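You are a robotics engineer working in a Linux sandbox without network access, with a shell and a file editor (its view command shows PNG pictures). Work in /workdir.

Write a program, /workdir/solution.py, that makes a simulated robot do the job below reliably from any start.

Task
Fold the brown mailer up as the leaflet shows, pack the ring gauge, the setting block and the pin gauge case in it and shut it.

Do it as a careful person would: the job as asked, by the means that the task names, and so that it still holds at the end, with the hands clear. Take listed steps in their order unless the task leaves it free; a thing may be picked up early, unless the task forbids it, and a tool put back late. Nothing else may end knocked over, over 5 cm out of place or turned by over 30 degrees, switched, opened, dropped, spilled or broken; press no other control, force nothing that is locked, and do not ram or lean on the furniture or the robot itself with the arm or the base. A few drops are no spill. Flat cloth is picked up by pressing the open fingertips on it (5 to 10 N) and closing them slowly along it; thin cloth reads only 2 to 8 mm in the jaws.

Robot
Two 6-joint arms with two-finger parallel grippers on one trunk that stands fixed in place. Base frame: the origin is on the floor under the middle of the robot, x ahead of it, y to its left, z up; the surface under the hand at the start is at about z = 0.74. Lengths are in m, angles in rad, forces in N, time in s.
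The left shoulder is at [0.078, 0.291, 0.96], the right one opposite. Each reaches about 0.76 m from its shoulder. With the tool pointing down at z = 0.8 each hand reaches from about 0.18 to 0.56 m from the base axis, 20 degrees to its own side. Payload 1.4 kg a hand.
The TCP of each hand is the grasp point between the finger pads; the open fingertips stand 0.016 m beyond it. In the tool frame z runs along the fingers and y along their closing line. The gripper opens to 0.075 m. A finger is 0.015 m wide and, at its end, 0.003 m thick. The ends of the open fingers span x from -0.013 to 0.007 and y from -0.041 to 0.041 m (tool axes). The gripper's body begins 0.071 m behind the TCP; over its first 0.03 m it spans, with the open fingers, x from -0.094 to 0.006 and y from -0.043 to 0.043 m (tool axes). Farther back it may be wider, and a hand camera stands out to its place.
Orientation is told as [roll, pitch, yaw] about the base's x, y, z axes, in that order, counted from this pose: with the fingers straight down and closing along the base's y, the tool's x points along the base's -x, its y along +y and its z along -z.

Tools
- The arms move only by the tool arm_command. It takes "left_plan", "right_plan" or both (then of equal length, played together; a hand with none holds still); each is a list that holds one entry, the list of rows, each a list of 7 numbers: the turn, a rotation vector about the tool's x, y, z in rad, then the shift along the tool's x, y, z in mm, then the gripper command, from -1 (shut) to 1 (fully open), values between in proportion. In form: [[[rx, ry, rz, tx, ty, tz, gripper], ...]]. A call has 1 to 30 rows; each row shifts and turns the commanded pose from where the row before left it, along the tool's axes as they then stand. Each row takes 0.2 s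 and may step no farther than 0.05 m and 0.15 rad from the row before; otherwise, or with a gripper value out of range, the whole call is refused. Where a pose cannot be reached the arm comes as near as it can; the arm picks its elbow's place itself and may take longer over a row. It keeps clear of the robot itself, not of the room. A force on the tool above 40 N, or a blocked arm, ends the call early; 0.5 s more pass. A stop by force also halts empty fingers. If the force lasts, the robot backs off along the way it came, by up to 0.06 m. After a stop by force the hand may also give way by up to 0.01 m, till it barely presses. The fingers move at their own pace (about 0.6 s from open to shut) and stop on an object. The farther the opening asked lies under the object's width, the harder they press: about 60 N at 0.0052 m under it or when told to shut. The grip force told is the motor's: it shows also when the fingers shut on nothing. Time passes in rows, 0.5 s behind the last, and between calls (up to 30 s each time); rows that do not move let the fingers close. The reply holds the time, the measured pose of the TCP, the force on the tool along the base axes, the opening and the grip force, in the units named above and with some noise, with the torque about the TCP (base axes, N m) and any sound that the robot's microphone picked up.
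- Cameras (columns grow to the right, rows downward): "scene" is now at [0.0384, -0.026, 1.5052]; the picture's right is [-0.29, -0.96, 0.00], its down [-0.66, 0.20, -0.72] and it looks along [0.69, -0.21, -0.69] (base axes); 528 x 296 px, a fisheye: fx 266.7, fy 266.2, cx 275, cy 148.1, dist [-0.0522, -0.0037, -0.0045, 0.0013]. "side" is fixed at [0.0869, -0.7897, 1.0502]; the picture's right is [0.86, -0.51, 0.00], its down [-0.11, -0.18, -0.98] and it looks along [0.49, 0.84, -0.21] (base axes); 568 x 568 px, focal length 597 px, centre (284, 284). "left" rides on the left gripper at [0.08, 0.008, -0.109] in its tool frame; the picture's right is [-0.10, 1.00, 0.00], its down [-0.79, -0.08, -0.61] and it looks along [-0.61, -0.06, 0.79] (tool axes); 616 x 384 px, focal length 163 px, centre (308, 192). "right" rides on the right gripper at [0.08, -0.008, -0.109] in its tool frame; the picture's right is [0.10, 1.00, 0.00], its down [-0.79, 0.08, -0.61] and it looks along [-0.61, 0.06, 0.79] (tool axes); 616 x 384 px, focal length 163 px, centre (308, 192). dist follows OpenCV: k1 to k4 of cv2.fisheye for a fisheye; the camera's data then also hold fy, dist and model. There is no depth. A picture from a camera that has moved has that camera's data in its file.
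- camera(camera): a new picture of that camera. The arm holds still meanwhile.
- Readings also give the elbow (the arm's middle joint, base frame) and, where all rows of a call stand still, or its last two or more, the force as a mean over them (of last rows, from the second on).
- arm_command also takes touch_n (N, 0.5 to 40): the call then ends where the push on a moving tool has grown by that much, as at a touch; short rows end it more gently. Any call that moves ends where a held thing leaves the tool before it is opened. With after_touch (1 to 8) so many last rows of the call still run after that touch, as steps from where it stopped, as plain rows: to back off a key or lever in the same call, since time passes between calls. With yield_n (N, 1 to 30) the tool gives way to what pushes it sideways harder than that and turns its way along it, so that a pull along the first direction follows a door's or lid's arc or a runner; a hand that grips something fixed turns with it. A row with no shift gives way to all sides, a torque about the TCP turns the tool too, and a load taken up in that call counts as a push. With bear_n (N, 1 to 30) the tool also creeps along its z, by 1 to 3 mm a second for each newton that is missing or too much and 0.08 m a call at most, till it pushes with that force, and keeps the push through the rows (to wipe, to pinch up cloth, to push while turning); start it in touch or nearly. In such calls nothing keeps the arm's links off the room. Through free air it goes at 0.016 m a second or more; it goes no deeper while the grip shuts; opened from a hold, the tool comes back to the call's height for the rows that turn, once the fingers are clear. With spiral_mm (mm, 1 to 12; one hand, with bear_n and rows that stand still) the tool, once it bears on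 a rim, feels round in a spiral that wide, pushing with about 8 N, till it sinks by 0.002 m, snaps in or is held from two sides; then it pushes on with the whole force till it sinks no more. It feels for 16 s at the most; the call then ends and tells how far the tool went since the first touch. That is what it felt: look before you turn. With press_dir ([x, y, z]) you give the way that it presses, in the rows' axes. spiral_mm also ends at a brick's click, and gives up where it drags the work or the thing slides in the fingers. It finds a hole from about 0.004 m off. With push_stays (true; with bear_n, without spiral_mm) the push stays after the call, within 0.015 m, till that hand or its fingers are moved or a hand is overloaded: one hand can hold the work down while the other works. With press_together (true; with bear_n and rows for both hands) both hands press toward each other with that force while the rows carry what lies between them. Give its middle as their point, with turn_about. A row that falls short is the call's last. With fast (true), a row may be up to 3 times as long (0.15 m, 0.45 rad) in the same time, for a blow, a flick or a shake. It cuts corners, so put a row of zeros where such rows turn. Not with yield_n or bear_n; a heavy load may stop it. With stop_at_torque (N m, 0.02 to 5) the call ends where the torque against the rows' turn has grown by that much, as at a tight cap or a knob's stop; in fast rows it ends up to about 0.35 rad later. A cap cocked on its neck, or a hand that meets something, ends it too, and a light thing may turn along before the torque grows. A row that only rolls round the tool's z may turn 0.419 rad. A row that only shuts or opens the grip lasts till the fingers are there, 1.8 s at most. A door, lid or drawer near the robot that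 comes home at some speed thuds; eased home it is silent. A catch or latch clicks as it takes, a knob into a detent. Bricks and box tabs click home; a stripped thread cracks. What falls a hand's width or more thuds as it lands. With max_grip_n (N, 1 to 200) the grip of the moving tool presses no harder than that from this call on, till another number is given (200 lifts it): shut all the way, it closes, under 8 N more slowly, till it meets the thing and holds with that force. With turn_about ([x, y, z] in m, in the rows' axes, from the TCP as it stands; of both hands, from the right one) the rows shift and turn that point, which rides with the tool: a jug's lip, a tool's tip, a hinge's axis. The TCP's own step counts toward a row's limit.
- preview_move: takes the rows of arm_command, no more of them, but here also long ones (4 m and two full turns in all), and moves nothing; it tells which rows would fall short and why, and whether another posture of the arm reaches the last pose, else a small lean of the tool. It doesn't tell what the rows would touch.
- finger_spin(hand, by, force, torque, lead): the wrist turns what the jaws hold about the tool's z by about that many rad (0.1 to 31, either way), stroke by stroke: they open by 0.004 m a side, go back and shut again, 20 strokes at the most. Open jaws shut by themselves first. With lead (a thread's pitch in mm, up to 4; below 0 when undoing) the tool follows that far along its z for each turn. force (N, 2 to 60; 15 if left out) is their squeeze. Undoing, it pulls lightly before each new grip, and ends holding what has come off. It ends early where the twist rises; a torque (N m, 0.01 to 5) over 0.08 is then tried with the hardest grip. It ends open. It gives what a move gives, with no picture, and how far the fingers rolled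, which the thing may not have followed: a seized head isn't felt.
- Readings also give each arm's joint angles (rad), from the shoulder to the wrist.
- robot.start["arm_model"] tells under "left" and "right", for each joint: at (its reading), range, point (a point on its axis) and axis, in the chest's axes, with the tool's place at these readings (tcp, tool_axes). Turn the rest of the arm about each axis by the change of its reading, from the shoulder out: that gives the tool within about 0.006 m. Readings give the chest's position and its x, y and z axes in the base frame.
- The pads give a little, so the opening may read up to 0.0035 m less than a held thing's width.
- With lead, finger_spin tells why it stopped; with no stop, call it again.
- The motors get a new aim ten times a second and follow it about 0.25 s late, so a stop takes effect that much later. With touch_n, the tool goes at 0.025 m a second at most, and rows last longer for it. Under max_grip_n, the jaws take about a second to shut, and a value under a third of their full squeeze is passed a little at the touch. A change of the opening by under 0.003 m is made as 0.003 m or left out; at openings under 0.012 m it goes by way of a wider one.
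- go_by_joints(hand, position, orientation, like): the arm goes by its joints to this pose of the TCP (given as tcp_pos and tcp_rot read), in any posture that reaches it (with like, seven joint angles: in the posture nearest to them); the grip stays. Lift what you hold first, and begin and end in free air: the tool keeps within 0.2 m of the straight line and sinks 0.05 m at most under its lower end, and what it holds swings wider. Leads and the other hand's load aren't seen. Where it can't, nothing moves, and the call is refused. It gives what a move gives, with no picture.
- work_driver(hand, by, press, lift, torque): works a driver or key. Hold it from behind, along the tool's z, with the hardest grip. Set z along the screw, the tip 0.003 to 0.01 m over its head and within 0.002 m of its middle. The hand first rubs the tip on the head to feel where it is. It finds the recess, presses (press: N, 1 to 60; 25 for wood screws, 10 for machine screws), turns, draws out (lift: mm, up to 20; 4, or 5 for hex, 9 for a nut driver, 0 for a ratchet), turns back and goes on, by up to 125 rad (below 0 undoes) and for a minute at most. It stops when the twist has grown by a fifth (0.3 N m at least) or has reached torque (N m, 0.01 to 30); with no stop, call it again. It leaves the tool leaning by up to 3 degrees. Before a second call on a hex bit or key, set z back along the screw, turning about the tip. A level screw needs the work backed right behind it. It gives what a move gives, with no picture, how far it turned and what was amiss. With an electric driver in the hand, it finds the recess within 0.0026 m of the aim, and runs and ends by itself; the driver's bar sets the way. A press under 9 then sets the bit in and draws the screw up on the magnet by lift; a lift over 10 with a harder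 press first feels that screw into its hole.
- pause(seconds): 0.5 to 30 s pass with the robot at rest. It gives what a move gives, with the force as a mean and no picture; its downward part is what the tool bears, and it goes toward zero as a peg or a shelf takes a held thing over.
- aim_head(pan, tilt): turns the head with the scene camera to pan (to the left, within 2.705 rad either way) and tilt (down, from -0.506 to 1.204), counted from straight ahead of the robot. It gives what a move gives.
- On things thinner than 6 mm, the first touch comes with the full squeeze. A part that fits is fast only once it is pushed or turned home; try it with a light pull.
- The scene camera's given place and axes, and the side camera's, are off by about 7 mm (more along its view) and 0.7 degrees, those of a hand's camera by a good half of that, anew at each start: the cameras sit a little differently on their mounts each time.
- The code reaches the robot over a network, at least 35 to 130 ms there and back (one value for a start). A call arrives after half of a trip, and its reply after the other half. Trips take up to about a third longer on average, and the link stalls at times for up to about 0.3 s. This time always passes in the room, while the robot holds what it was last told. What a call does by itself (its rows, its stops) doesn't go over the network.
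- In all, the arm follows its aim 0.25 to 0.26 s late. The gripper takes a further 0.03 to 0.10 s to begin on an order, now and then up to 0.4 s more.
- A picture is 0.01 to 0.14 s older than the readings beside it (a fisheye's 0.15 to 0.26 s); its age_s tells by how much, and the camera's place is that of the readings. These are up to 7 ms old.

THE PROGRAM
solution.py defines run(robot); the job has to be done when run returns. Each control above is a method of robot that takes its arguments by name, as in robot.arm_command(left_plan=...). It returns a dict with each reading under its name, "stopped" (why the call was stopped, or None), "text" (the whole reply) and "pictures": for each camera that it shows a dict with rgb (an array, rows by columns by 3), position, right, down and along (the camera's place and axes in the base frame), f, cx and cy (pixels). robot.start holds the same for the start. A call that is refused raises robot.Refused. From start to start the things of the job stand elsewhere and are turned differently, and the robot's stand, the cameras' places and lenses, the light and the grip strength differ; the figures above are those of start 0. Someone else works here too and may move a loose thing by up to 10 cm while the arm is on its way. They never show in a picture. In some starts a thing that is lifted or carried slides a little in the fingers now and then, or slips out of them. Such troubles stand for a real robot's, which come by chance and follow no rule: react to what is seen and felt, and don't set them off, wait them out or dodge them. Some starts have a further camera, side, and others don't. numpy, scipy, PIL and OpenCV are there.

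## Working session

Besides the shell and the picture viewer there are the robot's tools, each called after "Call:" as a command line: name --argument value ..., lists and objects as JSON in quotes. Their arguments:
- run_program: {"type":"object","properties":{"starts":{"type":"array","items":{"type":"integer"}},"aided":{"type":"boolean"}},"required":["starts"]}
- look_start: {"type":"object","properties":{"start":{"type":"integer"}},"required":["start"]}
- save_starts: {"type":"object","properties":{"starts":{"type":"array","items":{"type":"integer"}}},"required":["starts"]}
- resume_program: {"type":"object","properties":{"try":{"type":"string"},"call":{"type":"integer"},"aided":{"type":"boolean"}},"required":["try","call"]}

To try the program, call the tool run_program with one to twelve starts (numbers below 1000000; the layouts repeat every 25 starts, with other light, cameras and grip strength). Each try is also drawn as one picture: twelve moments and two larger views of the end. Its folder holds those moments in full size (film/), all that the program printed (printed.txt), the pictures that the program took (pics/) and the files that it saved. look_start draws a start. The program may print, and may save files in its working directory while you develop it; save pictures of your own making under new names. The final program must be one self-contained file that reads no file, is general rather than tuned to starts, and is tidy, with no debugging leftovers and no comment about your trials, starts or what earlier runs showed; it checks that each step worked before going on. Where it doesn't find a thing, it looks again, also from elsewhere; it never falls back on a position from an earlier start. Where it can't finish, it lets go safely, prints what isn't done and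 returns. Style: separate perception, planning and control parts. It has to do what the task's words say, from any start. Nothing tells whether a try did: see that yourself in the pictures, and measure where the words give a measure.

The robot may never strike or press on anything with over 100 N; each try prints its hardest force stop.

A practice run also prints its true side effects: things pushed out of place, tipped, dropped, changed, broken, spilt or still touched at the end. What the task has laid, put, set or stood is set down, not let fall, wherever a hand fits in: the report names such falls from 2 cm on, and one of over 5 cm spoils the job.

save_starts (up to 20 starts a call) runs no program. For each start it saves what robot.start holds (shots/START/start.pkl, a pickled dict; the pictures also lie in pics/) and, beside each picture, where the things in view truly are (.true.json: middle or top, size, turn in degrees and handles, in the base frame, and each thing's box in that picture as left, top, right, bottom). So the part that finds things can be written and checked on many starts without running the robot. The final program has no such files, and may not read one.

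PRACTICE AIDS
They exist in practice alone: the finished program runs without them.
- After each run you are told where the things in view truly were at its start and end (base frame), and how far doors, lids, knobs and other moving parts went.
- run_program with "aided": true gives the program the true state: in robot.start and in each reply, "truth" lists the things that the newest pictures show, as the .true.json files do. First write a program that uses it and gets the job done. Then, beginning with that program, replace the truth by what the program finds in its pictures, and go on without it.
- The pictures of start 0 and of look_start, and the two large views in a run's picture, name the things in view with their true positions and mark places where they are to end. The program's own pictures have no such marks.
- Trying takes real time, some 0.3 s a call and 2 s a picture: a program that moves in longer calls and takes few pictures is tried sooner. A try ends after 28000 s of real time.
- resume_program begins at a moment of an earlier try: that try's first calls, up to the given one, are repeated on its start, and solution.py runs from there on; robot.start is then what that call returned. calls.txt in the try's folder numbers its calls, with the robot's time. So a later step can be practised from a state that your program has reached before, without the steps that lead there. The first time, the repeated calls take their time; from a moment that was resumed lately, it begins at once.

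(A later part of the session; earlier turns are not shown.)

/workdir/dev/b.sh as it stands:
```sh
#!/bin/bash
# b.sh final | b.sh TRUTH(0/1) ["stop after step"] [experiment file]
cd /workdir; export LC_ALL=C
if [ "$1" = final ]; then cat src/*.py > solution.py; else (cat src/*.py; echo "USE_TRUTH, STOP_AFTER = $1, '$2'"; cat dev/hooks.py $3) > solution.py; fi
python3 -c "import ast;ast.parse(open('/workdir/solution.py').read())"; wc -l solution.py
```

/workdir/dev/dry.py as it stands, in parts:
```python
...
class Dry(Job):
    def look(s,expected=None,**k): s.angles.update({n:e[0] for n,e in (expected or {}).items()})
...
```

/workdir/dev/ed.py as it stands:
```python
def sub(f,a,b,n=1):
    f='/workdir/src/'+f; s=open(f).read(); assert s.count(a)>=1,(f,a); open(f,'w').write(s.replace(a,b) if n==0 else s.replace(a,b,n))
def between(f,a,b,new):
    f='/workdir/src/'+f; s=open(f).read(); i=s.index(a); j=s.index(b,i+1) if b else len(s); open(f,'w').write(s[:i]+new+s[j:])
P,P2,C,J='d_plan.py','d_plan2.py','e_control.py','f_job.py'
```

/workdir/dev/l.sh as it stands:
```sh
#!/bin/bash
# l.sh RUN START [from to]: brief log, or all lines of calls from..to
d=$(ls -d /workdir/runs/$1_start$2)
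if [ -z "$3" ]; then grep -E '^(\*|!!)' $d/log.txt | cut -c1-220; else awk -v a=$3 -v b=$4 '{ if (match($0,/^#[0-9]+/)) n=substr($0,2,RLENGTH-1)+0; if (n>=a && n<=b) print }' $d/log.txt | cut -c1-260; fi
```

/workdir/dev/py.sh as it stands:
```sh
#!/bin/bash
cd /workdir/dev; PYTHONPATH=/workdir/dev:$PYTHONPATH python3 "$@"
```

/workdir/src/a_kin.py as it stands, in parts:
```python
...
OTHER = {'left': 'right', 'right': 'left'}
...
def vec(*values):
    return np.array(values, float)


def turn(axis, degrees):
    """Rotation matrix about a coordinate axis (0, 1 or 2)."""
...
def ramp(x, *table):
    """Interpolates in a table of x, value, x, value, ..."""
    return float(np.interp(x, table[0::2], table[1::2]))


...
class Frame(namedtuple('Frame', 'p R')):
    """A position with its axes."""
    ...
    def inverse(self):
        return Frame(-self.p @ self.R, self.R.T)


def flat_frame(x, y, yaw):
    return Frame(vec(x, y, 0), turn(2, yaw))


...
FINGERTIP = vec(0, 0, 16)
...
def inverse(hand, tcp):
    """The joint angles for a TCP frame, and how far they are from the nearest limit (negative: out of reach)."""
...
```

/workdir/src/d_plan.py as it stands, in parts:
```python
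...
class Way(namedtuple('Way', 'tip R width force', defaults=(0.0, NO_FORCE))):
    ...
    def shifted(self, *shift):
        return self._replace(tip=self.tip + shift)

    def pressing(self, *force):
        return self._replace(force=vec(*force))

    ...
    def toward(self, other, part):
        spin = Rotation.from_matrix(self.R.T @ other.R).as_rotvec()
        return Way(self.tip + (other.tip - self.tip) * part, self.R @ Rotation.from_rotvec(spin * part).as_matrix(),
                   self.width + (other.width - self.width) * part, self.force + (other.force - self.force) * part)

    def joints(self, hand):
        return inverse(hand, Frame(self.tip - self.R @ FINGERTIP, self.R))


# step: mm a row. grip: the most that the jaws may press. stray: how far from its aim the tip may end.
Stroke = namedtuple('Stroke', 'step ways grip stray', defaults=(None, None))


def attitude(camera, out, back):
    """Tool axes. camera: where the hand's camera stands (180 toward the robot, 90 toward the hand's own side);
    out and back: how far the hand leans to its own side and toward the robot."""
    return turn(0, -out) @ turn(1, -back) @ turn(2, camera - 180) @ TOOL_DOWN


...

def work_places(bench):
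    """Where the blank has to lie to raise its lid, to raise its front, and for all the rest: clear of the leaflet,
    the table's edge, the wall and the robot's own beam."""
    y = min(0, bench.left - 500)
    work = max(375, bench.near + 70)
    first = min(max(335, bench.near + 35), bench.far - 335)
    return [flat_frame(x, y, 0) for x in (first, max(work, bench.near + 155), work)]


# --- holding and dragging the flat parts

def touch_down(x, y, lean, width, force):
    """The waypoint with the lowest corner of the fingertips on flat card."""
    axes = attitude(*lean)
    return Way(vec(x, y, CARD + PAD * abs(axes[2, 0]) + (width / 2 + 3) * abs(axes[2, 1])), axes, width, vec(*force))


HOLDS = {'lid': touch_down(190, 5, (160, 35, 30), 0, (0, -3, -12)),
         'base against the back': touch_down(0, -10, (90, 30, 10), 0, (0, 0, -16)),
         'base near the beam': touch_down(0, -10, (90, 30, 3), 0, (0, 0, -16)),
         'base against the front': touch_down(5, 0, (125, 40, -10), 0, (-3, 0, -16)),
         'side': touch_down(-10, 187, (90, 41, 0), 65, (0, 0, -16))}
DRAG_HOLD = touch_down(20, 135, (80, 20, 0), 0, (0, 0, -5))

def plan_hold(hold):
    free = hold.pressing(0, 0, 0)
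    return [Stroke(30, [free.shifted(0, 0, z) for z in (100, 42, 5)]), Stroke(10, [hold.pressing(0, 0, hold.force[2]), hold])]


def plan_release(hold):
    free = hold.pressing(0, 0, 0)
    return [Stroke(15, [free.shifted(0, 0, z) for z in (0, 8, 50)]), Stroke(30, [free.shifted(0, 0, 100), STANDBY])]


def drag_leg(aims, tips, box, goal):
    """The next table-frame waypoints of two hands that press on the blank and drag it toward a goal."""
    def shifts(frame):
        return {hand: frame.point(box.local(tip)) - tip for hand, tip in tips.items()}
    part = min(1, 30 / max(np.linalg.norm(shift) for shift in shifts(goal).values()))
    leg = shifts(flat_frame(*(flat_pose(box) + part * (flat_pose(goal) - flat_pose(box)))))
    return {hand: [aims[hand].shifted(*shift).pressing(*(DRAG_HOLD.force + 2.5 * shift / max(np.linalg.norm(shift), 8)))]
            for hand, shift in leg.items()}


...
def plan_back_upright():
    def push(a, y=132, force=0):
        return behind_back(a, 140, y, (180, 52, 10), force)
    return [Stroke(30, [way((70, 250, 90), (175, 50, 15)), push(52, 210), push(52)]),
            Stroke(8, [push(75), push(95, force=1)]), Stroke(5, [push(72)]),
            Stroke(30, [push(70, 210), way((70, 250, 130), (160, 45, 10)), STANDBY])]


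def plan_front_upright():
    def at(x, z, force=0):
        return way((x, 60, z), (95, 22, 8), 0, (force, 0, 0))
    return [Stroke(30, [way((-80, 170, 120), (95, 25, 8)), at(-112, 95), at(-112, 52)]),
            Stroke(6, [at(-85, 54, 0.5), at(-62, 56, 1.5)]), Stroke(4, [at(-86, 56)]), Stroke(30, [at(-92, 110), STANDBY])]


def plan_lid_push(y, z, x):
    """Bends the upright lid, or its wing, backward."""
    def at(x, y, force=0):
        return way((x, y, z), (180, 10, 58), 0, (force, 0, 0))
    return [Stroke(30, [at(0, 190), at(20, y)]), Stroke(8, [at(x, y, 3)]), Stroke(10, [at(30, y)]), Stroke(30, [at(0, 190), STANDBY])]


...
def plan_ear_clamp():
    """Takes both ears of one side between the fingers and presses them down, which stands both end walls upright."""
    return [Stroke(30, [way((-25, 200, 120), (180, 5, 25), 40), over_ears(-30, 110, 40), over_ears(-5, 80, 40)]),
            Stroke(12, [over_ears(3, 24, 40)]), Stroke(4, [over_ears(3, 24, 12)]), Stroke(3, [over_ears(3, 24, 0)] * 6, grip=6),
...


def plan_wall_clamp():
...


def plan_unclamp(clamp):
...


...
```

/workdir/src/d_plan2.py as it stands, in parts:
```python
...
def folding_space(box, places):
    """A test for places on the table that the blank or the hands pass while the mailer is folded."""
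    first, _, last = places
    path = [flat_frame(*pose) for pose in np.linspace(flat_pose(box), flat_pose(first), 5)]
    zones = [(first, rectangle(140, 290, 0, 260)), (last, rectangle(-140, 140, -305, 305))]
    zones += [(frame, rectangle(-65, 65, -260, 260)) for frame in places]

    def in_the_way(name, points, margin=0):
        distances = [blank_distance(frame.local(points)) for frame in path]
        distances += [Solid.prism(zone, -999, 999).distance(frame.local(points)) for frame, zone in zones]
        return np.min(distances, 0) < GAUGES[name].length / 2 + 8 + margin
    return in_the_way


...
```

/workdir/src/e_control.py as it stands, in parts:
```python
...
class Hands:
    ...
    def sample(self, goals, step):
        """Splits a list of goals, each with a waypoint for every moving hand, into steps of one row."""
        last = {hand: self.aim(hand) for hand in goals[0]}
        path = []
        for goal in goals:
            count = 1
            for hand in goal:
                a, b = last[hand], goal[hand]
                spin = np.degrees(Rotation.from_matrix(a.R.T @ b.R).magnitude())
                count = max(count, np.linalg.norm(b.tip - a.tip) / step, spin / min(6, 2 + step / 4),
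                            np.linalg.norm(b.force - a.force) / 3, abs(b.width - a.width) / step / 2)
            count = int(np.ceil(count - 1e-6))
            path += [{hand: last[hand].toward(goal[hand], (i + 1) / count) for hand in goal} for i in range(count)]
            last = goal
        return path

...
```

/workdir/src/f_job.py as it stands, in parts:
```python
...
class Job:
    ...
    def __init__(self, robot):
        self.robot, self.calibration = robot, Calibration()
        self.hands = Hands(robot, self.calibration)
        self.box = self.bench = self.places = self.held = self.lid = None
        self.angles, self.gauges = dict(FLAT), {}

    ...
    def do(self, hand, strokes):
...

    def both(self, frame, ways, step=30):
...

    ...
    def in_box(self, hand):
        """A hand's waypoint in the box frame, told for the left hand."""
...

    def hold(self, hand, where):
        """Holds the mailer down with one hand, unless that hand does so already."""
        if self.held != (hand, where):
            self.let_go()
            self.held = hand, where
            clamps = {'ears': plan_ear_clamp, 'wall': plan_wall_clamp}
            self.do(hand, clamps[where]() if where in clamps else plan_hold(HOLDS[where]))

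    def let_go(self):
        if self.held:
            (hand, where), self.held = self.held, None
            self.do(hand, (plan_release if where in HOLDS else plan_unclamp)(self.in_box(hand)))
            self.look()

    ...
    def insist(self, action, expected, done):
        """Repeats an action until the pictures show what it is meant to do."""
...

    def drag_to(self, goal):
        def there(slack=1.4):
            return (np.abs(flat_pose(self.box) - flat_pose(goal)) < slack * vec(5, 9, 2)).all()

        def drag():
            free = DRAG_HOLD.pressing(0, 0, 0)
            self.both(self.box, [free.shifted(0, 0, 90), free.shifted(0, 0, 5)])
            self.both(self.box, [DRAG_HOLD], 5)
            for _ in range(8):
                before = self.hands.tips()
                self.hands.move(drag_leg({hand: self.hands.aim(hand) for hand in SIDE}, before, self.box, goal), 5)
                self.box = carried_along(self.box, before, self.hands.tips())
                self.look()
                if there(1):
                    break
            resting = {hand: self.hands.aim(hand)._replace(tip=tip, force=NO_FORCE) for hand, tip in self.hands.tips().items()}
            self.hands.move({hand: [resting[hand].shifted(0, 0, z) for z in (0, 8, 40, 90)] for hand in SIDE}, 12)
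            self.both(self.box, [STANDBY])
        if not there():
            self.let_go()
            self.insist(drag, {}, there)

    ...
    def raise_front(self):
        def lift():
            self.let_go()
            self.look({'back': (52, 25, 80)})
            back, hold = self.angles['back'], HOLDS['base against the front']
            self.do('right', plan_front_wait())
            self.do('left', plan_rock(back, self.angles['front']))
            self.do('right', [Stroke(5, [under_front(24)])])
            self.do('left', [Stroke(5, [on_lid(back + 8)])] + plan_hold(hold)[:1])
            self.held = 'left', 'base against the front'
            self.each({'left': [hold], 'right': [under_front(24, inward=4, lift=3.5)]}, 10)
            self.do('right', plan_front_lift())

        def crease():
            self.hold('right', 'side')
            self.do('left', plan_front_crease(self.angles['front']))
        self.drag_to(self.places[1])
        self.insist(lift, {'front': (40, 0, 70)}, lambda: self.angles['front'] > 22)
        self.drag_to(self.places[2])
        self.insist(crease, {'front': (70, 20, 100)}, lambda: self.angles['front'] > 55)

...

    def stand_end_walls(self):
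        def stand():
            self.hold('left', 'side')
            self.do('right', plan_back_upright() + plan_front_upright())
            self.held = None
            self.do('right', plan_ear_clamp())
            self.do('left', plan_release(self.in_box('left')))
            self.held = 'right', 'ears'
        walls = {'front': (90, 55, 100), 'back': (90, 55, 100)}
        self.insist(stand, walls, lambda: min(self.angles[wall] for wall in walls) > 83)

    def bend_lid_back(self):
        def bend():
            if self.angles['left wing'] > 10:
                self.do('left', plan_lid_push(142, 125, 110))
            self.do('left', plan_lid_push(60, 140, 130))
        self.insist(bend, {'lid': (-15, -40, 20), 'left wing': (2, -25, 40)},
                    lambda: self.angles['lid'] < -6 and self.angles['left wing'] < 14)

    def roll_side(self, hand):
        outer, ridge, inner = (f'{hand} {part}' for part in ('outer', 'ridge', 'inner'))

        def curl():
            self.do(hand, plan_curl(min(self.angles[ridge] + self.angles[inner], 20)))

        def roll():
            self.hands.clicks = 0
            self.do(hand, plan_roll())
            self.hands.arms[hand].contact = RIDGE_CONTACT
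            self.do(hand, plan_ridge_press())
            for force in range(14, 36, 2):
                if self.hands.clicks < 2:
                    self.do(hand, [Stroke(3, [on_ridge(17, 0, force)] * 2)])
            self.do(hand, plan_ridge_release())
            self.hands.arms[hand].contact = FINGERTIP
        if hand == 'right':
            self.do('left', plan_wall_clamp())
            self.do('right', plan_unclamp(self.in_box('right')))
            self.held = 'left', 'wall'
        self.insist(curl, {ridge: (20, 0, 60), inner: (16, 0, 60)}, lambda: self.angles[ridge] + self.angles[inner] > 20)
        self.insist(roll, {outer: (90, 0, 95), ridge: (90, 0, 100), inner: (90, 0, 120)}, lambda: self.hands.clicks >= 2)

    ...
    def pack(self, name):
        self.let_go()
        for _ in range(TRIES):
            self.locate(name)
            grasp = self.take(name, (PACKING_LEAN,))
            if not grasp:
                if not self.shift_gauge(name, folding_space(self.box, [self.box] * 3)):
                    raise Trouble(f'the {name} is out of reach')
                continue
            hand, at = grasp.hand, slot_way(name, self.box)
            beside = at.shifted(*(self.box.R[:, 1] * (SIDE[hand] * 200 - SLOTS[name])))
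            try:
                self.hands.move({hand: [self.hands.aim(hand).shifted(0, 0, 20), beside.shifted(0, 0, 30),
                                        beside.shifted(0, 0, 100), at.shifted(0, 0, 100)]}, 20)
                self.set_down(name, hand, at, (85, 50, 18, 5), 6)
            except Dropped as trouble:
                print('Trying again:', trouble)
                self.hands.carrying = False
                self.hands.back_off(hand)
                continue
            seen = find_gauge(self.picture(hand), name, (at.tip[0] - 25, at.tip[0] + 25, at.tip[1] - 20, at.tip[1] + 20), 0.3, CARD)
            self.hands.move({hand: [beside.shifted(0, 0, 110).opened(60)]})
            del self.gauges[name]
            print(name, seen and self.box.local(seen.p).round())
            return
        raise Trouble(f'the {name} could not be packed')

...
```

```bash
cd /workdir; PYTHONPATH=dev python3 - <<'EOF'
from ed import *
sub(P, """        return inverse(hand, Frame(self.tip - self.R @ FINGERTIP, self.R))
""", """        return inverse(hand, Frame(self.tip - self.R @ FINGERTIP, self.R))

    def within_reach(self, hand):
        \"\"\"The same waypoint, leaned as little as is needed to keep the joints off their ends.\"\"\"
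        way = self
        for _ in range(20):
            if way.joints(hand)[1] > 4:
                break
            leaned = (way._replace(R=turn(axis, step) @ way.R) for axis in range(3) for step in (-1.5, 1.5))
            way = max(leaned, key=lambda way: way.joints(hand)[1])
        return way
""")
between(P, "def work_places(bench):", "# --- holding", '''def work_places(bench):
    """Where the blank has to lie to raise its lid, and where for all the rest: clear of the leaflet, the table's
    edge, the wall and the robot's own beam."""
    y = min(0, bench.left - 500)
    return [flat_frame(x, y, 0) for x in (min(max(335, bench.near + 35), bench.far - 335), max(375, bench.near + 70))]


''')
sub(P, "DRAG_HOLD = touch_down(20, 135, (80, 20, 0), 0, (0, 0, -5))", '''

def drag_hold(box):
    return touch_down(ramp(box.p[0], 320, 20, 350, 0), 135, (80, 20, 0), 0, DRAG_FORCE)'''.lstrip('\n').join(['DRAG_FORCE = vec(0, 0, -5)\n\n\n','']))
sub(P, "DRAG_HOLD.force", "DRAG_FORCE")
sub(P2, "first, _, last = places", "first, last = places")
sub(C, """        for goal in goals:
            count = 1""", """        for goal in goals:
            goal, count = {hand: way.within_reach(hand) for hand, way in goal.items()}, 1""")
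sub(C, "last[hand].toward(goal[hand], (i + 1) / count) for hand in goal} for i in range(count)]", "last[hand].toward(goal[hand], (i + 1) / count).within_reach(hand) for hand in goal}\n                     for i in range(count)]")
sub(J, "self.box = self.bench = self.places = self.held = self.lid = None", "self.box = self.bench = self.places = self.place = self.held = self.lid = None")
between(J, "    def hold(self, hand, where):", "    def let_go(self):", '''    def hold(self, hand, where):
        """Holds the blank down with one hand, after dragging it back if it has strayed."""
        self.drag_to(self.place, 3)
        if self.held != (hand, where):
            self.let_go()
            self.held = hand, where
            self.do(hand, plan_hold(HOLDS[where]))

''')
sub(J, """    def drag_to(self, goal):
        def there(slack=1.4):""", """    def drag_to(self, goal, slack=1.4):
        def there(slack=slack):""")
sub(J, """            free = DRAG_HOLD.pressing(0, 0, 0)
            self.both(self.box, [free.shifted(0, 0, 90), free.shifted(0, 0, 5)])
            self.both(self.box, [DRAG_HOLD], 5)""", """            hold = drag_hold(self.box)
            self.both(self.box, [hold.pressing(0, 0, 0).shifted(0, 0, z) for z in (90, 5)])
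            self.both(self.box, [hold], 5)""")
sub(J, """        if not there():
            self.let_go()""", """        self.place = goal
        if not there():
            self.let_go()""")
sub(J, """        self.drag_to(self.places[2])
""", "")
sub(J, "[self.box] * 3", "[self.box] * 2")
sub(J, """            self.let_go()
            self.look({'back': (52, 25, 80)})""", """            self.drag_to(self.place, 3)
            self.let_go()
            self.look({'back': (52, 25, 80)})""")
between(J, "    def stand_end_walls(self):", "    def roll_side(self, hand):", '''    def stand_end_walls(self):
        """Leaves the right hand clamping its ears, which holds both end walls upright."""
        def stand():
            self.hold('left', 'side')
            self.do('right', plan_back_upright() + plan_front_upright() + plan_ear_clamp())
            self.do('left', plan_release(self.in_box('left')))
            self.held = 'right', 'ears'
        walls = {'front': (90, 55, 100), 'back': (90, 55, 100)}
        if self.held != ('right', 'ears'):
            self.insist(stand, walls, lambda: self.held and min(self.angles[wall] for wall in walls) > 83)

    def steady_tray(self, hand):
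        """Holds the tray, with its end walls upright, for the other hand to work on it."""
        if hand == 'right':
            self.stand_end_walls()
        elif self.held != (hand, 'wall'):
            self.do(hand, plan_wall_clamp())
            self.let_go()
            self.held = hand, 'wall'

    def bend_lid_back(self):
        def bend():
            self.steady_tray('right')
            if self.angles['left wing'] > 10:
                self.do('left', plan_lid_push(142, 125, 110))
            self.do('left', plan_lid_push(60, 140, 130))
        self.insist(bend, {'lid': (-15, -40, 20), 'left wing': (2, -25, 40)},
                    lambda: self.angles['lid'] < -6 and self.angles['left wing'] < 14)

''')
sub(J, """        def curl():
""", """        def curl():
            self.steady_tray(OTHER[hand])
""")
sub(J, """            self.hands.clicks = 0
""", """            self.steady_tray(OTHER[hand])
            self.hands.clicks = 0
""")
sub(J, """        if hand == 'right':
            self.do('left', plan_wall_clamp())
            self.do('right', plan_unclamp(self.in_box('right')))
            self.held = 'left', 'wall'
""", "")
EOF
grep -n "DRAG" src/*.py; sed -i 's/s.arms\[h\].row(w); q,m=w.joints(h); note(.ik .+h\[0\],m-5/s.arms[h].row(w); q,m=w.joints(h); note("ik "+h[0],m-3.9/' dev/dry.py; for b in "584 208 586" "804 312 440"; do dev/py.sh dry.py $b; done; dev/b.sh 1
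```

```text
src/d_plan.py:99:DRAG_FORCE = vec(0, 0, -5)
src/d_plan.py:103:    return touch_down(ramp(box.p[0], 320, 20, 350, 0), 135, (80, 20, 0), 0, DRAG_FORCE)
src/d_plan.py:122:    return {hand: [aims[hand].shifted(*shift).pressing(*(DRAG_FORCE + 2.5 * shift / max(np.linalg.norm(shift), 8)))]
places (249 0 0) (375 0 0)
  72 raise the front wall [11] r(-110 -59 48) : beam r -0@10(-92 60 -64)
  73 raise the front wall [2] r(-110 -59 28) : beam r -0@0(-92 60 -64)
calls 236
places (347 -60 0) (382 -60 0)
  1 find the mailer [10] l(-17 438 265) r(-161 -237 265) : wall l -97@0(-92 57 -55)
  59 raise the back wall [15] l(158 205 61) : ROW -1@0
  123 fold the right ears in [19] r(97 -195 18) : ROW -1@0
calls 237
1900 solution.py
```

Call:
run_program --starts '[0,2]' --aided true

```text
start 0: the program ran to its end; ended at 645 s after 320 calls; force stops 0; side effects: none; picture: runs/092_start0/film.png
truly, at the start (base frame, m): brown mailer middle [0.406, -0.03, 0.741], turned -68.0 degrees; ring gauge middle [0.526, 0.323, 0.748], turned -11.0 degrees; brown mailer inside top [0.409, -0.029, 0.743], turned -68.0 degrees; setting block middle [0.338, 0.319, 0.748], turned -43.0 degrees; pin gauge case middle [0.623, -0.304, 0.748], turned 59.0 degrees; brown mailer front wall middle [0.315, -0.067, 0.741], turned to 0.0 degrees (shut 90.0, open 0.0); brown mailer right front ear middle [0.364, -0.185, 0.741], turned to -0.0 degrees (shut 90.0, open 0.0); brown mailer left inner wall middle [0.323, 0.172, 0.741], turned to 0.0 degrees (shut 90.0, open 0.0); brown mailer left wall top middle [0.338, 0.136, 0.741], turned to 0.0 degrees (shut 90.0, open 0.0); brown mailer right outer wall middle [0.459, -0.16, 0.741], turned to -0.0 degrees (shut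 90.0, open 0.0); brown mailer left front ear middle [0.268, 0.051, 0.741], turned to -0.0 degrees (shut 90.0, open 0.0); brown mailer left outer wall middle [0.353, 0.099, 0.741], turned to 0.0 degrees (shut 90.0, open 0.0); brown mailer right wall top middle [0.474, -0.197, 0.741], turned to 0.0 degrees (shut 90.0, open 0.0); brown mailer back wall middle [0.496, 0.007, 0.741], turned to -0.0 degrees (shut 90.0, open 0.0); brown mailer left back ear middle [0.447, 0.124, 0.741], turned to 0.0 degrees (shut 90.0, open 0.0); brown mailer right inner wall middle [0.488, -0.233, 0.741], turned to 0.0 degrees (shut 90.0, open 0.0)
truly, at the end (base frame, m): brown mailer middle [0.389, 0.003, 0.741], turned -90.0 degrees; ring gauge middle [0.563, 0.332, 0.748], turned -8.0 degrees; brown mailer inside top [0.393, 0.003, 0.743], turned -90.0 degrees; setting block middle [0.358, 0.392, 0.748], turned 18.0 degrees; pin gauge case middle [0.623, -0.304, 0.748], turned 59.0 degrees; brown mailer left inner wall middle [0.389, 0.216, 0.775], turned to 1.3 degrees (shut 90.0, open 0.0); brown mailer right inner wall middle [0.39, -0.217, 0.742], turned to 0.4 degrees (shut 90.0, open 0.0); brown mailer left wall top middle [0.389, 0.181, 0.757], turned to 14.8 degrees (shut 90.0, open 0.0); brown mailer right wall top middle [0.39, -0.177, 0.742], turned to -0.4 degrees (shut 90.0, open 0.0); brown mailer left outer wall middle [0.389, 0.142, 0.749], turned to 11.3 degrees (shut 90.0, open 0.0); brown mailer right outer wall middle [0.39, -0.137, 0.742], turned to 0.0 degrees (shut 90.0, open 0.0); brown mailer right lid wing middle [0.498, -0.117, 0.866], turned to 1.3 degrees (shut 90.0, open 0.0); brown mailer left lid wing middle [0.497, 0.122, 0.866], turned to 2.2 degrees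 (shut 90.0, open 0.0); brown mailer right front ear middle [0.349, -0.098, 0.781], turned to 88.9 degrees (shut 90.0, open 0.0); brown mailer right back ear middle [0.437, -0.098, 0.784], turned to 88.8 degrees (shut 90.0, open 0.0); brown mailer left front ear middle [0.348, 0.101, 0.781], turned to 92.8 degrees (shut 90.0, open 0.0)
truly, parts that move: brown mailer front wall turns from 90 (shut) to 0 (open) degrees: 0 at the start, 0 to 144.2 on the way, 79.4 at the end; brown mailer right front ear turns from 90 (shut) to 0 (open) degrees: -0 at the start, -14.1 to 172 on the way, 88.9 at the end; brown mailer left inner wall turns from 90 (shut) to 0 (open) degrees: 0 at the start, 0 to 12.5 on the way, 1.3 at the end; brown mailer left wall top turns from 90 (shut) to 0 (open) degrees: 0 at the start, -0.7 to 36.3 on the way, 14.8 at the end; brown mailer right outer wall turns from 90 (shut) to 0 (open) degrees: -0 at the start, -0.5 to 2.5 on the way, 0 at the end; brown mailer left front ear turns from 90 (shut) to 0 (open) degrees: -0 at the start, -14.1 to 172 on the way, 92.8 at the end; brown mailer left outer wall turns from 90 (shut) to 0 (open) degrees: 0 at the start, -0.4 to 28.2 on the way, 11.3 at the end; brown mailer right wall top turns from 90 (shut) to 0 (open) degrees: 0 at the start, -0.8 to 8.9 on the way, -0.4 at the end
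Could not lock the left side wall: 5 tries did not do it, left ridge at 15, left inner at 1

start 2: the program ran to its end; ended at 2345 s after 1813 calls; force stops 1, the hardest at 40 N; side effects: none; picture: runs/092_start2/film.png
truly, at the start (base frame, m): brown mailer middle [0.389, 0.031, 0.741], turned -88.0 degrees; ring gauge middle [0.727, 0.368, 0.748], turned -105.0 degrees; brown mailer inside top [0.393, 0.031, 0.743], turned -88.0 degrees; setting block middle [0.535, 0.274, 0.748], turned 149.0 degrees; pin gauge case middle [0.511, -0.377, 0.748], turned -105.0 degrees; brown mailer right front ear middle [0.297, -0.1, 0.741], turned to -0.0 degrees (shut 90.0, open 0.0); brown mailer front wall middle [0.292, 0.027, 0.741], turned to 0.0 degrees (shut 90.0, open 0.0); brown mailer right outer wall middle [0.394, -0.109, 0.741], turned to -0.0 degrees (shut 90.0, open 0.0); brown mailer right wall top middle [0.396, -0.149, 0.741], turned to 0.0 degrees (shut 90.0, open 0.0); brown mailer right inner wall middle [0.397, -0.188, 0.741], turned to 0.0 degrees (shut 90.0, open 0.0); brown mailer right back ear middle [0.491, -0.093, 0.741], turned to 0.0 degrees (shut 90.0, open 0.0); brown mailer left front ear middle [0.288, 0.155, 0.741], turned to -0.0 degrees (shut 90.0, open 0.0); brown mailer back wall middle [0.488, 0.034, 0.741], turned to -0.0 degrees (shut 90.0, open 0.0); brown mailer left inner wall middle [0.382, 0.25, 0.741], turned to 0.0 degrees (shut 90.0, open 0.0); brown mailer left outer wall middle [0.385, 0.171, 0.741], turned to 0.0 degrees (shut 90.0, open 0.0); brown mailer left wall top middle [0.383, 0.211, 0.741], turned to 0.0 degrees (shut 90.0, open 0.0)
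truly, at the end (base frame, m): brown mailer middle [0.334, 0.504, 0.741], turned 175.0 degrees; ring gauge middle [0.727, 0.368, 0.748], turned -105.0 degrees; brown mailer inside top [0.334, 0.5, 0.743], turned 175.0 degrees; setting block middle [0.551, 0.386, 0.748], turned 150.0 degrees; pin gauge case middle [0.511, -0.377, 0.748], turned -105.0 degrees; brown mailer left lid wing middle [0.444, 0.379, 0.863], turned to 2.8 degrees (shut 90.0, open 0.0); brown mailer right inner wall middle [0.116, 0.522, 0.741], turned to 0.2 degrees (shut 90.0, open 0.0); brown mailer lid middle [0.325, 0.387, 0.862], turned to -3.6 degrees (shut 90.0, open 0.0); brown mailer right wall top middle [0.155, 0.518, 0.741], turned to 0.1 degrees (shut 90.0, open 0.0); brown mailer tuck flap middle [0.321, 0.346, 0.945], turned to -0.0 degrees (shut 90.0, open 0.0); brown mailer right back ear middle [0.212, 0.458, 0.782], turned to 49.9 degrees (shut 90.0, open 0.0); brown mailer right lid wing middle [0.206, 0.392, 0.86], turned to -12.4 degrees (shut 90.0, open 0.0); brown mailer right outer wall middle [0.195, 0.515, 0.741], turned to -0.4 degrees (shut 90.0, open 0.0); brown mailer right front ear middle [0.239, 0.553, 0.781], turned to 91.7 degrees (shut 90.0, open 0.0); brown mailer left back ear middle [0.43, 0.446, 0.785], turned to 89.2 degrees (shut 90.0, open 0.0); brown mailer back wall middle [0.328, 0.428, 0.775], turned to 67.0 degrees (shut 90.0, open 0.0)
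truly, parts that move: brown mailer right front ear turns from 90 (shut) to 0 (open) degrees: -0 at the start, -13.7 to 172 on the way, 91.7 at the end; brown mailer front wall turns from 90 (shut) to 0 (open) degrees: 0 at the start, 0 to 143.9 on the way, 78.8 at the end; brown mailer right outer wall turns from 90 (shut) to 0 (open) degrees: -0 at the start, -0.5 to 5.8 on the way, -0.4 at the end; brown mailer right wall top turns from 90 (shut) to 0 (open) degrees: 0 at the start, -0.9 to 8.1 on the way, 0.1 at the end; brown mailer right inner wall turns from 90 (shut) to 0 (open) degrees: 0 at the start, 0 to 7 on the way, 0.2 at the end; brown mailer right back ear turns from 90 (shut) to 0 (open) degrees: 0 at the start, -26.1 to 172 on the way, 49.9 at the end; brown mailer left front ear turns from 90 (shut) to 0 (open) degrees: -0 at the start, -13.7 to 172 on the way, 90.7 at the end; brown mailer back wall turns from 90 (shut) to 0 (open) degrees: -0 at the start, -0 to 147.9 on the way, 67 at the end
ped in row 3 (left hand): the arm was blocked; the commanded pose is now the measured one
Trying again: a move fell short: stopped in row 3 (left hand): the arm was blocked; the commanded pose is now the measured one
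Trying again: 5 tries did not do it
Trying again: a move fell short: stopped in row 3 (left hand): the arm was blocked; the commanded pose is now the measured one
Trying again: a move fell short: stopped in row 3 (left hand): the arm was blocked; the commanded pose is now the measured one
Trying again: a move fell short: stopped in row 3 (left hand): the arm was blocked; the commanded pose is now the measured one
Trying again: a move fell short: stopped in row 2 (left hand): the arm was blocked; the commanded pose is now the measured one
Trying again: a move fell short: stopped in row 3 (left hand): the arm was blocked; the commanded pose is now the measured one
Trying again: 5 tries did not do it
Trying again: a move fell short: stopped in row 3 (left hand): the arm was blocked; the commanded pose is now the measured one
Trying again: a move fell short: stopped in row 3 (left hand): the arm was blocked; the commanded pose is now the measured one
Trying again: a move fell short: stopped in row 4 (left hand): the arm was blocked; the commanded pose is now the measured one
Trying again: a move fell short: stopped in row 2 (left hand): the arm was blocked; the commanded pose is now the measured one
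Trying again: a move fell short: stopped in row 2 (left hand): the arm was blocked; the commanded pose is now the measured one
Trying again: 5 tries did not do it
Trying again: a move fell short: stopped in row 3 (left hand): the arm was blocked (forearm on something outside); the commanded pose is now the measured one
Trying again: a move fell short: stopped in row 3 (left hand): the arm was blocked; the commanded pose is now the measured one
Trying again: a move fell short: stopped in row 2 (left hand): the arm was blocked (forearm on something outside); the commanded pose is now the measured one
Trying again: a move fell short: stopped in row 2 (left hand): the arm was blocked; the commanded pose is now the measured one
Trying again: a move fell short: stopped in row 2 (left hand): the arm was blocked; the commanded pose is now the measured one
Trying again: 5 tries did not do it
Trying again: 5 tries did not do it, front at 80, back at 67
Could not lock the left side wall: 5 tries did not do it, left outer at -4, left ridge at 96, left inner at 90
```

```bash
cd /workdir; dev/l.sh 092 0; dev/l.sh 092 2 | head -90
```

```text
* == find the mailer (resume at 0; 0 s real)
* blank (398 -35 21) bench (244 736 -577 526) places (335 0 0) (375 0 0) offsets (1 -2 3 -3 -1 -2) (-1 0 1 2 0 0)
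* == clear the gauges out of the way (resume at 42; 49 s real)
* locate pin gauge case (608 -311 57) err (-1 3 -1)
* locate ring gauge (523 311 0) err (-2 -4 12)
* locate setting block (338 313 141) err (1 -2 5)
* locate setting block (360 387 15) err (2 -1 -2)
* locate ring gauge (560 321 0) err (-2 -3 9)
* look #78 1s box (398 -35 21) err(3 2 0)
* == raise the back wall (resume at 78; 88 s real)
* look #82 1s box (388 -29 18) err(4 1 0)
* look #84 1s box (377 -23 15) err(2 0 0)
* look #86 1s box (364 -15 11) err(3 0 0)
* look #88 1s box (354 -8 7) err(3 2 0)
* look #90 1s box (342 0 3) err(4 1 0)
* look #92 1s box (339 0 2) err(3 -1 0)
* look #95 1s box (339 0 2) err(4 0 0)
* look #107 2s box (339 0 2) err(2 0 0) Lw=20/21
* look #110 1s box (339 0 2) err(4 0 0)
* look #122 2s box (341 -1 1) err(3 1 -1) B=34/34 Lid=0/2? Lw=26/27?
* look #125 1s box (341 -1 1) err(2 2 -1)
* look #136 2s box (305 3 11) err(25 5 -1) B=69/51? Lid=0/1?
* == raise the front wall (resume at 136; 208 s real)
* look #139 1s box (305 3 11) err(6 2 0) B=69/51?
* look #143 1s box (322 1 9) err(3 2 1) B=69/51?
* look #145 1s box (339 2 7) err(5 -1 0) B=69/51?
* look #147 1s box (357 0 5) err(3 0 0) B=69/51?
* look #149 1s box (370 -1 1) err(3 1 0) B=69/45
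* look #152 1s box (370 -1 1) err(1 2 0)
* look #155 2s box (370 -1 1) err(1 1 0) B=45/45?
* look #169 2s box (375 -2 2) err(1 1 0) F=41/39
* look #172 1s box (375 -2 2) err(1 0 0)
* look #183 2s box (375 -2 2) err(2 0 0) F=76/79?
* == crease the back wall (resume at 183; 284 s real)
* look #196 2s box (372 -2 3) err(1 2 0) B=84/83? Lid=0/1? Lbe=0/-11 Rbe=-1/-11
* == fold the left ears in (resume at 196; 322 s real)
* look #206 2s box (372 -1 3) err(-1 1 -1) B=58/54? Lbe=92/90
* look #217 2s box (372 -1 3) err(0 0 0) F=62/62? Lfe=96/93
* == fold the right ears in (resume at 217; 381 s real)
* look #220 1s box (372 -1 3) err(2 -2 0)
* look #232 2s box (373 -1 3) err(2 -1 0) B=60/52? Rbe=89/90
* look #243 2s box (373 -2 3) err(2 -1 0) F=63/64? Rfe=95/93
* == stand the end walls upright (resume at 243; 453 s real)
* look #262 5s box (372 -2 3) err(1 -2 -1) F=84/86 B=93/92
* == bend the lid out of the way (resume at 262; 505 s real)
* look #273 2s box (384 -1 -3) err(4 0 0) B=92/70 Lid=-40/-2? Lw=-38/2?
* == lock the left side wall (resume at 273; 541 s real)
* look #281 2s box (383 -2 -2) err(2 4 -1) Lid=-40/-2 Lw=-38/2? Lt=14/15 Li=16/1
* look #289 2s box (383 -2 -2) err(3 2 -1) Lw=-38/2? Lo=0/9? Lt=16/15 Li=16/1
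* look #297 2s box (382 -2 -2) err(4 2 0) Lw=-38/2? Lo=0/10? Lt=18/15 Li=17/1
* look #305 2s box (382 -2 -1) err(4 2 -1) Lw=-38/2? Lo=0/11? Lt=20/15 Li=15/1
* look #313 2s box (381 -2 -1) err(2 1 0) Lw=-38/2? Lo=0/11? Lt=21/15 Li=15/1
* PRINT Could not lock the left side wall: 5 tries did not do it, left ridge at 15, left inner at 1
* end 320 F=79 B=70 Lfe=93 Lbe=90 Lo=11 Lt=15 Li=1 Rfe=89 Ro=0 Rt=-0 Ri=0 Lw=2 Rbe=89 Lid=-2 T=-0 Rw=1
* == find the mailer (resume at 0; 0 s real)
* blank (386 35 3) bench (248 736 -570 568) places (335 0 0) (375 0 0) offsets (0 0 0 2 2 -1) (2 -1 1 -2 2 0)
* == clear the gauges out of the way (resume at 42; 49 s real)
* locate pin gauge case (512 -370 75) err (-2 2 -1)
* locate ring gauge (714 374 0) err (-6 -3 -76)
* locate setting block (528 278 148) err (-1 -2 -2)
* locate setting block (534 364 4) err (-1 -3 -5)
* look #64 1s box (386 35 3) err(1 0 0)
* == raise the back wall (resume at 64; 71 s real)
* look #68 1s box (373 25 2) err(-1 -1 0)
* look #70 1s box (351 10 1) err(-1 0 0)
* look #72 1s box (337 1 0) err(4 1 0)
* look #75 1s box (338 1 0) err(2 3 0)
* look #87 2s box (338 2 1) err(2 1 -1) Lw=22/21
* look #90 1s box (338 3 0) err(3 0 1)
* look #102 3s box (340 1 -2) err(0 1 0) B=34/34 Lid=-1/2? Lw=33/27?
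* look #105 1s box (340 1 -2) err(0 2 0) Lw=33/24
* look #116 2s box (322 7 3) err(3 3 0) B=59/54? Lid=0/1?
* == raise the front wall (resume at 116; 180 s real)
* look #119 1s box (322 7 3) err(3 1 0)
* look #123 1s box (341 4 3) err(2 1 0)
* look #125 1s box (367 1 2) err(2 1 0)
* look #127 1s box (374 1 0) err(2 -1 1)
* look #130 1s box (374 1 0) err(2 2 0)
* look #133 2s box (374 1 0) err(-2 2 0) B=47/54?
* look #147 2s box (377 0 1) err(0 2 0) F=39/39
* look #150 1s box (377 0 1) err(-1 3 -1)
* look #161 2s box (378 0 1) err(-2 3 0) F=76/80?
* == crease the back wall (resume at 161; 253 s real)
* look #174 2s box (376 1 1) err(0 2 0) B=83/83? Lid=3/1? Lbe=0/-11 Rbe=-1/-11
* == fold the left ears in (resume at 174; 292 s real)
* look #184 2s box (376 1 1) err(0 3 0) B=58/48? Lbe=92/90
* look #195 2s box (376 1 1) err(1 2 0) F=63/65? Lfe=96/93
* == fold the right ears in (resume at 195; 350 s real)
* look #198 1s box (377 1 1) err(0 2 0)
* look #210 2s box (377 1 1) err(0 2 0) B=59/47? Rbe=90/90
* look #221 2s box (377 1 1) err(0 1 0) F=62/65? Rfe=102/92
* == stand the end walls upright (resume at 221; 419 s real)
* look #240 2s box (377 1 1) err(-1 1 0) F=88/91 B=91/92 Rw=-8/2
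* == bend the lid out of the way (resume at 240; 467 s real)
* look #251 5s box (391 3 -6) err(-2 1 0) Lid=-20/-18? Lw=-3/2
* == lock the left side wall (resume at 251; 505 s real)
* look #259 2s box (389 2 -5) err(-2 1 0) Lt=4/4 Li=24/27
!! #276 ['stopped in row 2 (left hand): the force on the tool passed its limit at 40 N (the readings are from after the stop); the commanded pose is n']
* PRINT Trying again: a move fell short: stopped in row 2 (left hand): the force on the tool passed its limit at 40 N (the readings are from after the stop); the commanded pose is now the measured one
!! #284 ['stopped in row 5 (left hand): the held thing left the tool; the commanded pose is now the measured one']
* look #290 3s box (355 214 -65) err(-4 -99 58) F=92/79 B=92/61 Lo=17/62 Lt=-83/-3 Li=81/110 Rbe=94/49
!! #291 ["right hand out of reach, approached as far as the arm can: row 16 (row 16: the arm would meet the robot's body; short by 0.006 m and 0.0 rad"]
* PRINT Trying again: a move fell short: out of reach
!! #299 ["right hand out of reach, approached as far as the arm can: row 4 (row 4: the arm would meet the robot's body; short by 0.008 m and 0.035 rad"]
* look #302 1s box (405 333 71) err(-325 -115 -137) B=61/73 Lid=-18/1 Lo=62/40 Li=110/78
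!! #303 ["left hand out of reach, approached as far as the arm can: row 29 (row 29: the arm would meet the robot's body; short by 0.027 m and 0.0 rad)"]
* PRINT Trying again: a move fell short: out of reach
* look #312 1s box (392 342 84) err(-30 -5 8) B=73/83 Lo=40/50
!! #313 ['right hand out of reach, approached as far as the arm can: row 9 (row 9: joint 6 at its end (1 is at the shoulder); short by 0.007 m and 0.0']
* PRINT Trying again: a move fell short: out of reach
!! #320 ["left hand out of reach, approached as far as the arm can: row 3 (row 3: the arm would meet the robot's body; short by 0.01 m and 0.052 rad)"]
* look #324 1s box (364 353 83) err(-48 3 7)
!! #325 ["left hand out of reach, approached as far as the arm can: row 8 (row 8: the arm would meet the robot's body; short by 0.005 m and 0.0 rad)"]
* PRINT Trying again: a move fell short: out of reach
!! #332 ["left hand out of reach, approached as far as the arm can: row 4 (row 4: the arm would meet the robot's body; short by 0.008 m and 0.052 rad)"]
* look #336 1s box (339 365 83) err(-15 -6 13)
!! #337 ["left hand out of reach, approached as far as the arm can: row 9 (row 9: the arm would meet the robot's body; short by 0.005 m and 0.0 rad)"]
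* PRINT Trying again: a move fell short: out of reach
!! #344 ["left hand out of reach, approached as far as the arm can: row 2 (row 2: the arm would meet the robot's body; short by 0.004 m and 0.017 rad)"]
* look #348 1s box (308 383 84) err(8 -17 19)
* PRINT Trying again: 5 tries did not do it
!! #352 ["left hand out of reach, approached as far as the arm can: row 1 (row 1: the arm would meet the robot's body; short by 0.018 m and 0.07 rad)"]
* look #358 2s box (308 383 84) err(0 5 3) F=90/79? B=115/83?
!! #359 ["left hand out of reach, approached as far as the arm can: row 1 (row 1: the arm would meet the robot's body; short by 0.004 m and 0.017 rad)"]
* PRINT Trying again: a move fell short: out of reach
!! #363 ["left hand out of reach, approached as far as the arm can: row 3 (row 3: the arm would meet the robot's body; short by 0.011 m and 0.0 rad)"]
!! #368 ["left hand out of reach, approached as far as the arm can: row 1 (row 1: the arm would meet the robot's body; short by 0.025 m and 0.105 rad)"]
* look #372 1s box (308 383 84) err(-6 4 4) F=90/79? B=115/83?
!! #373 ["left hand out of reach, approached as far as the arm can: row 3 (row 3: the arm would meet the robot's body; short by 0.004 m and 0.017 rad)"]
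* PRINT Trying again: a move fell short: out of reach
!! #379 ["left hand out of reach, approached as far as the arm can: row 1 (row 1: the arm would meet the robot's body; short by 0.009 m and 0.035 rad)"]
* look #383 1s box (307 387 86) err(-7 4 4) F=90/79? B=115/83?
!! #384 ["left hand out of reach, approached as far as the arm can: row 1 (row 1: the arm would meet the robot's body; short by 0.006 m and 0.017 rad)"]
* PRINT Trying again: a move fell short: out of reach
!! #389 ["left hand out of reach, approached as far as the arm can: row 1 (row 1: the arm would meet the robot's body; short by 0.008 m and 0.035 rad)"]
* look #393 1s box (307 387 86) err(-12 4 2) F=90/79? B=115/83?
!! #394 ["left hand out of reach, approached as far as the arm can: row 1 (row 1: the arm would meet the robot's body; short by 0.007 m and 0.017 rad)"]
* PRINT Trying again: a move fell short: out of reach
!! #400 ["left hand out of reach, approached as far as the arm can: row 1 (row 1: the arm would meet the robot's body; short by 0.017 m and 0.087 rad)"]
* look #404 1s box (307 387 86) err(-10 4 2) F=90/79? B=115/83?
!! #405 ["left hand out of reach, approached as far as the arm can: row 1 (row 1: the arm would meet the robot's body; short by 0.006 m and 0.017 rad)"]
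* PRINT Trying again: a move fell short: out of reach
!! #411 ["left hand out of reach, approached as far as the arm can: row 1 (row 1: the arm would meet the robot's body; short by 0.016 m and 0.07 rad)"]
* look #415 1s box (307 387 86) err(-11 4 2) F=90/79? B=115/83?
```

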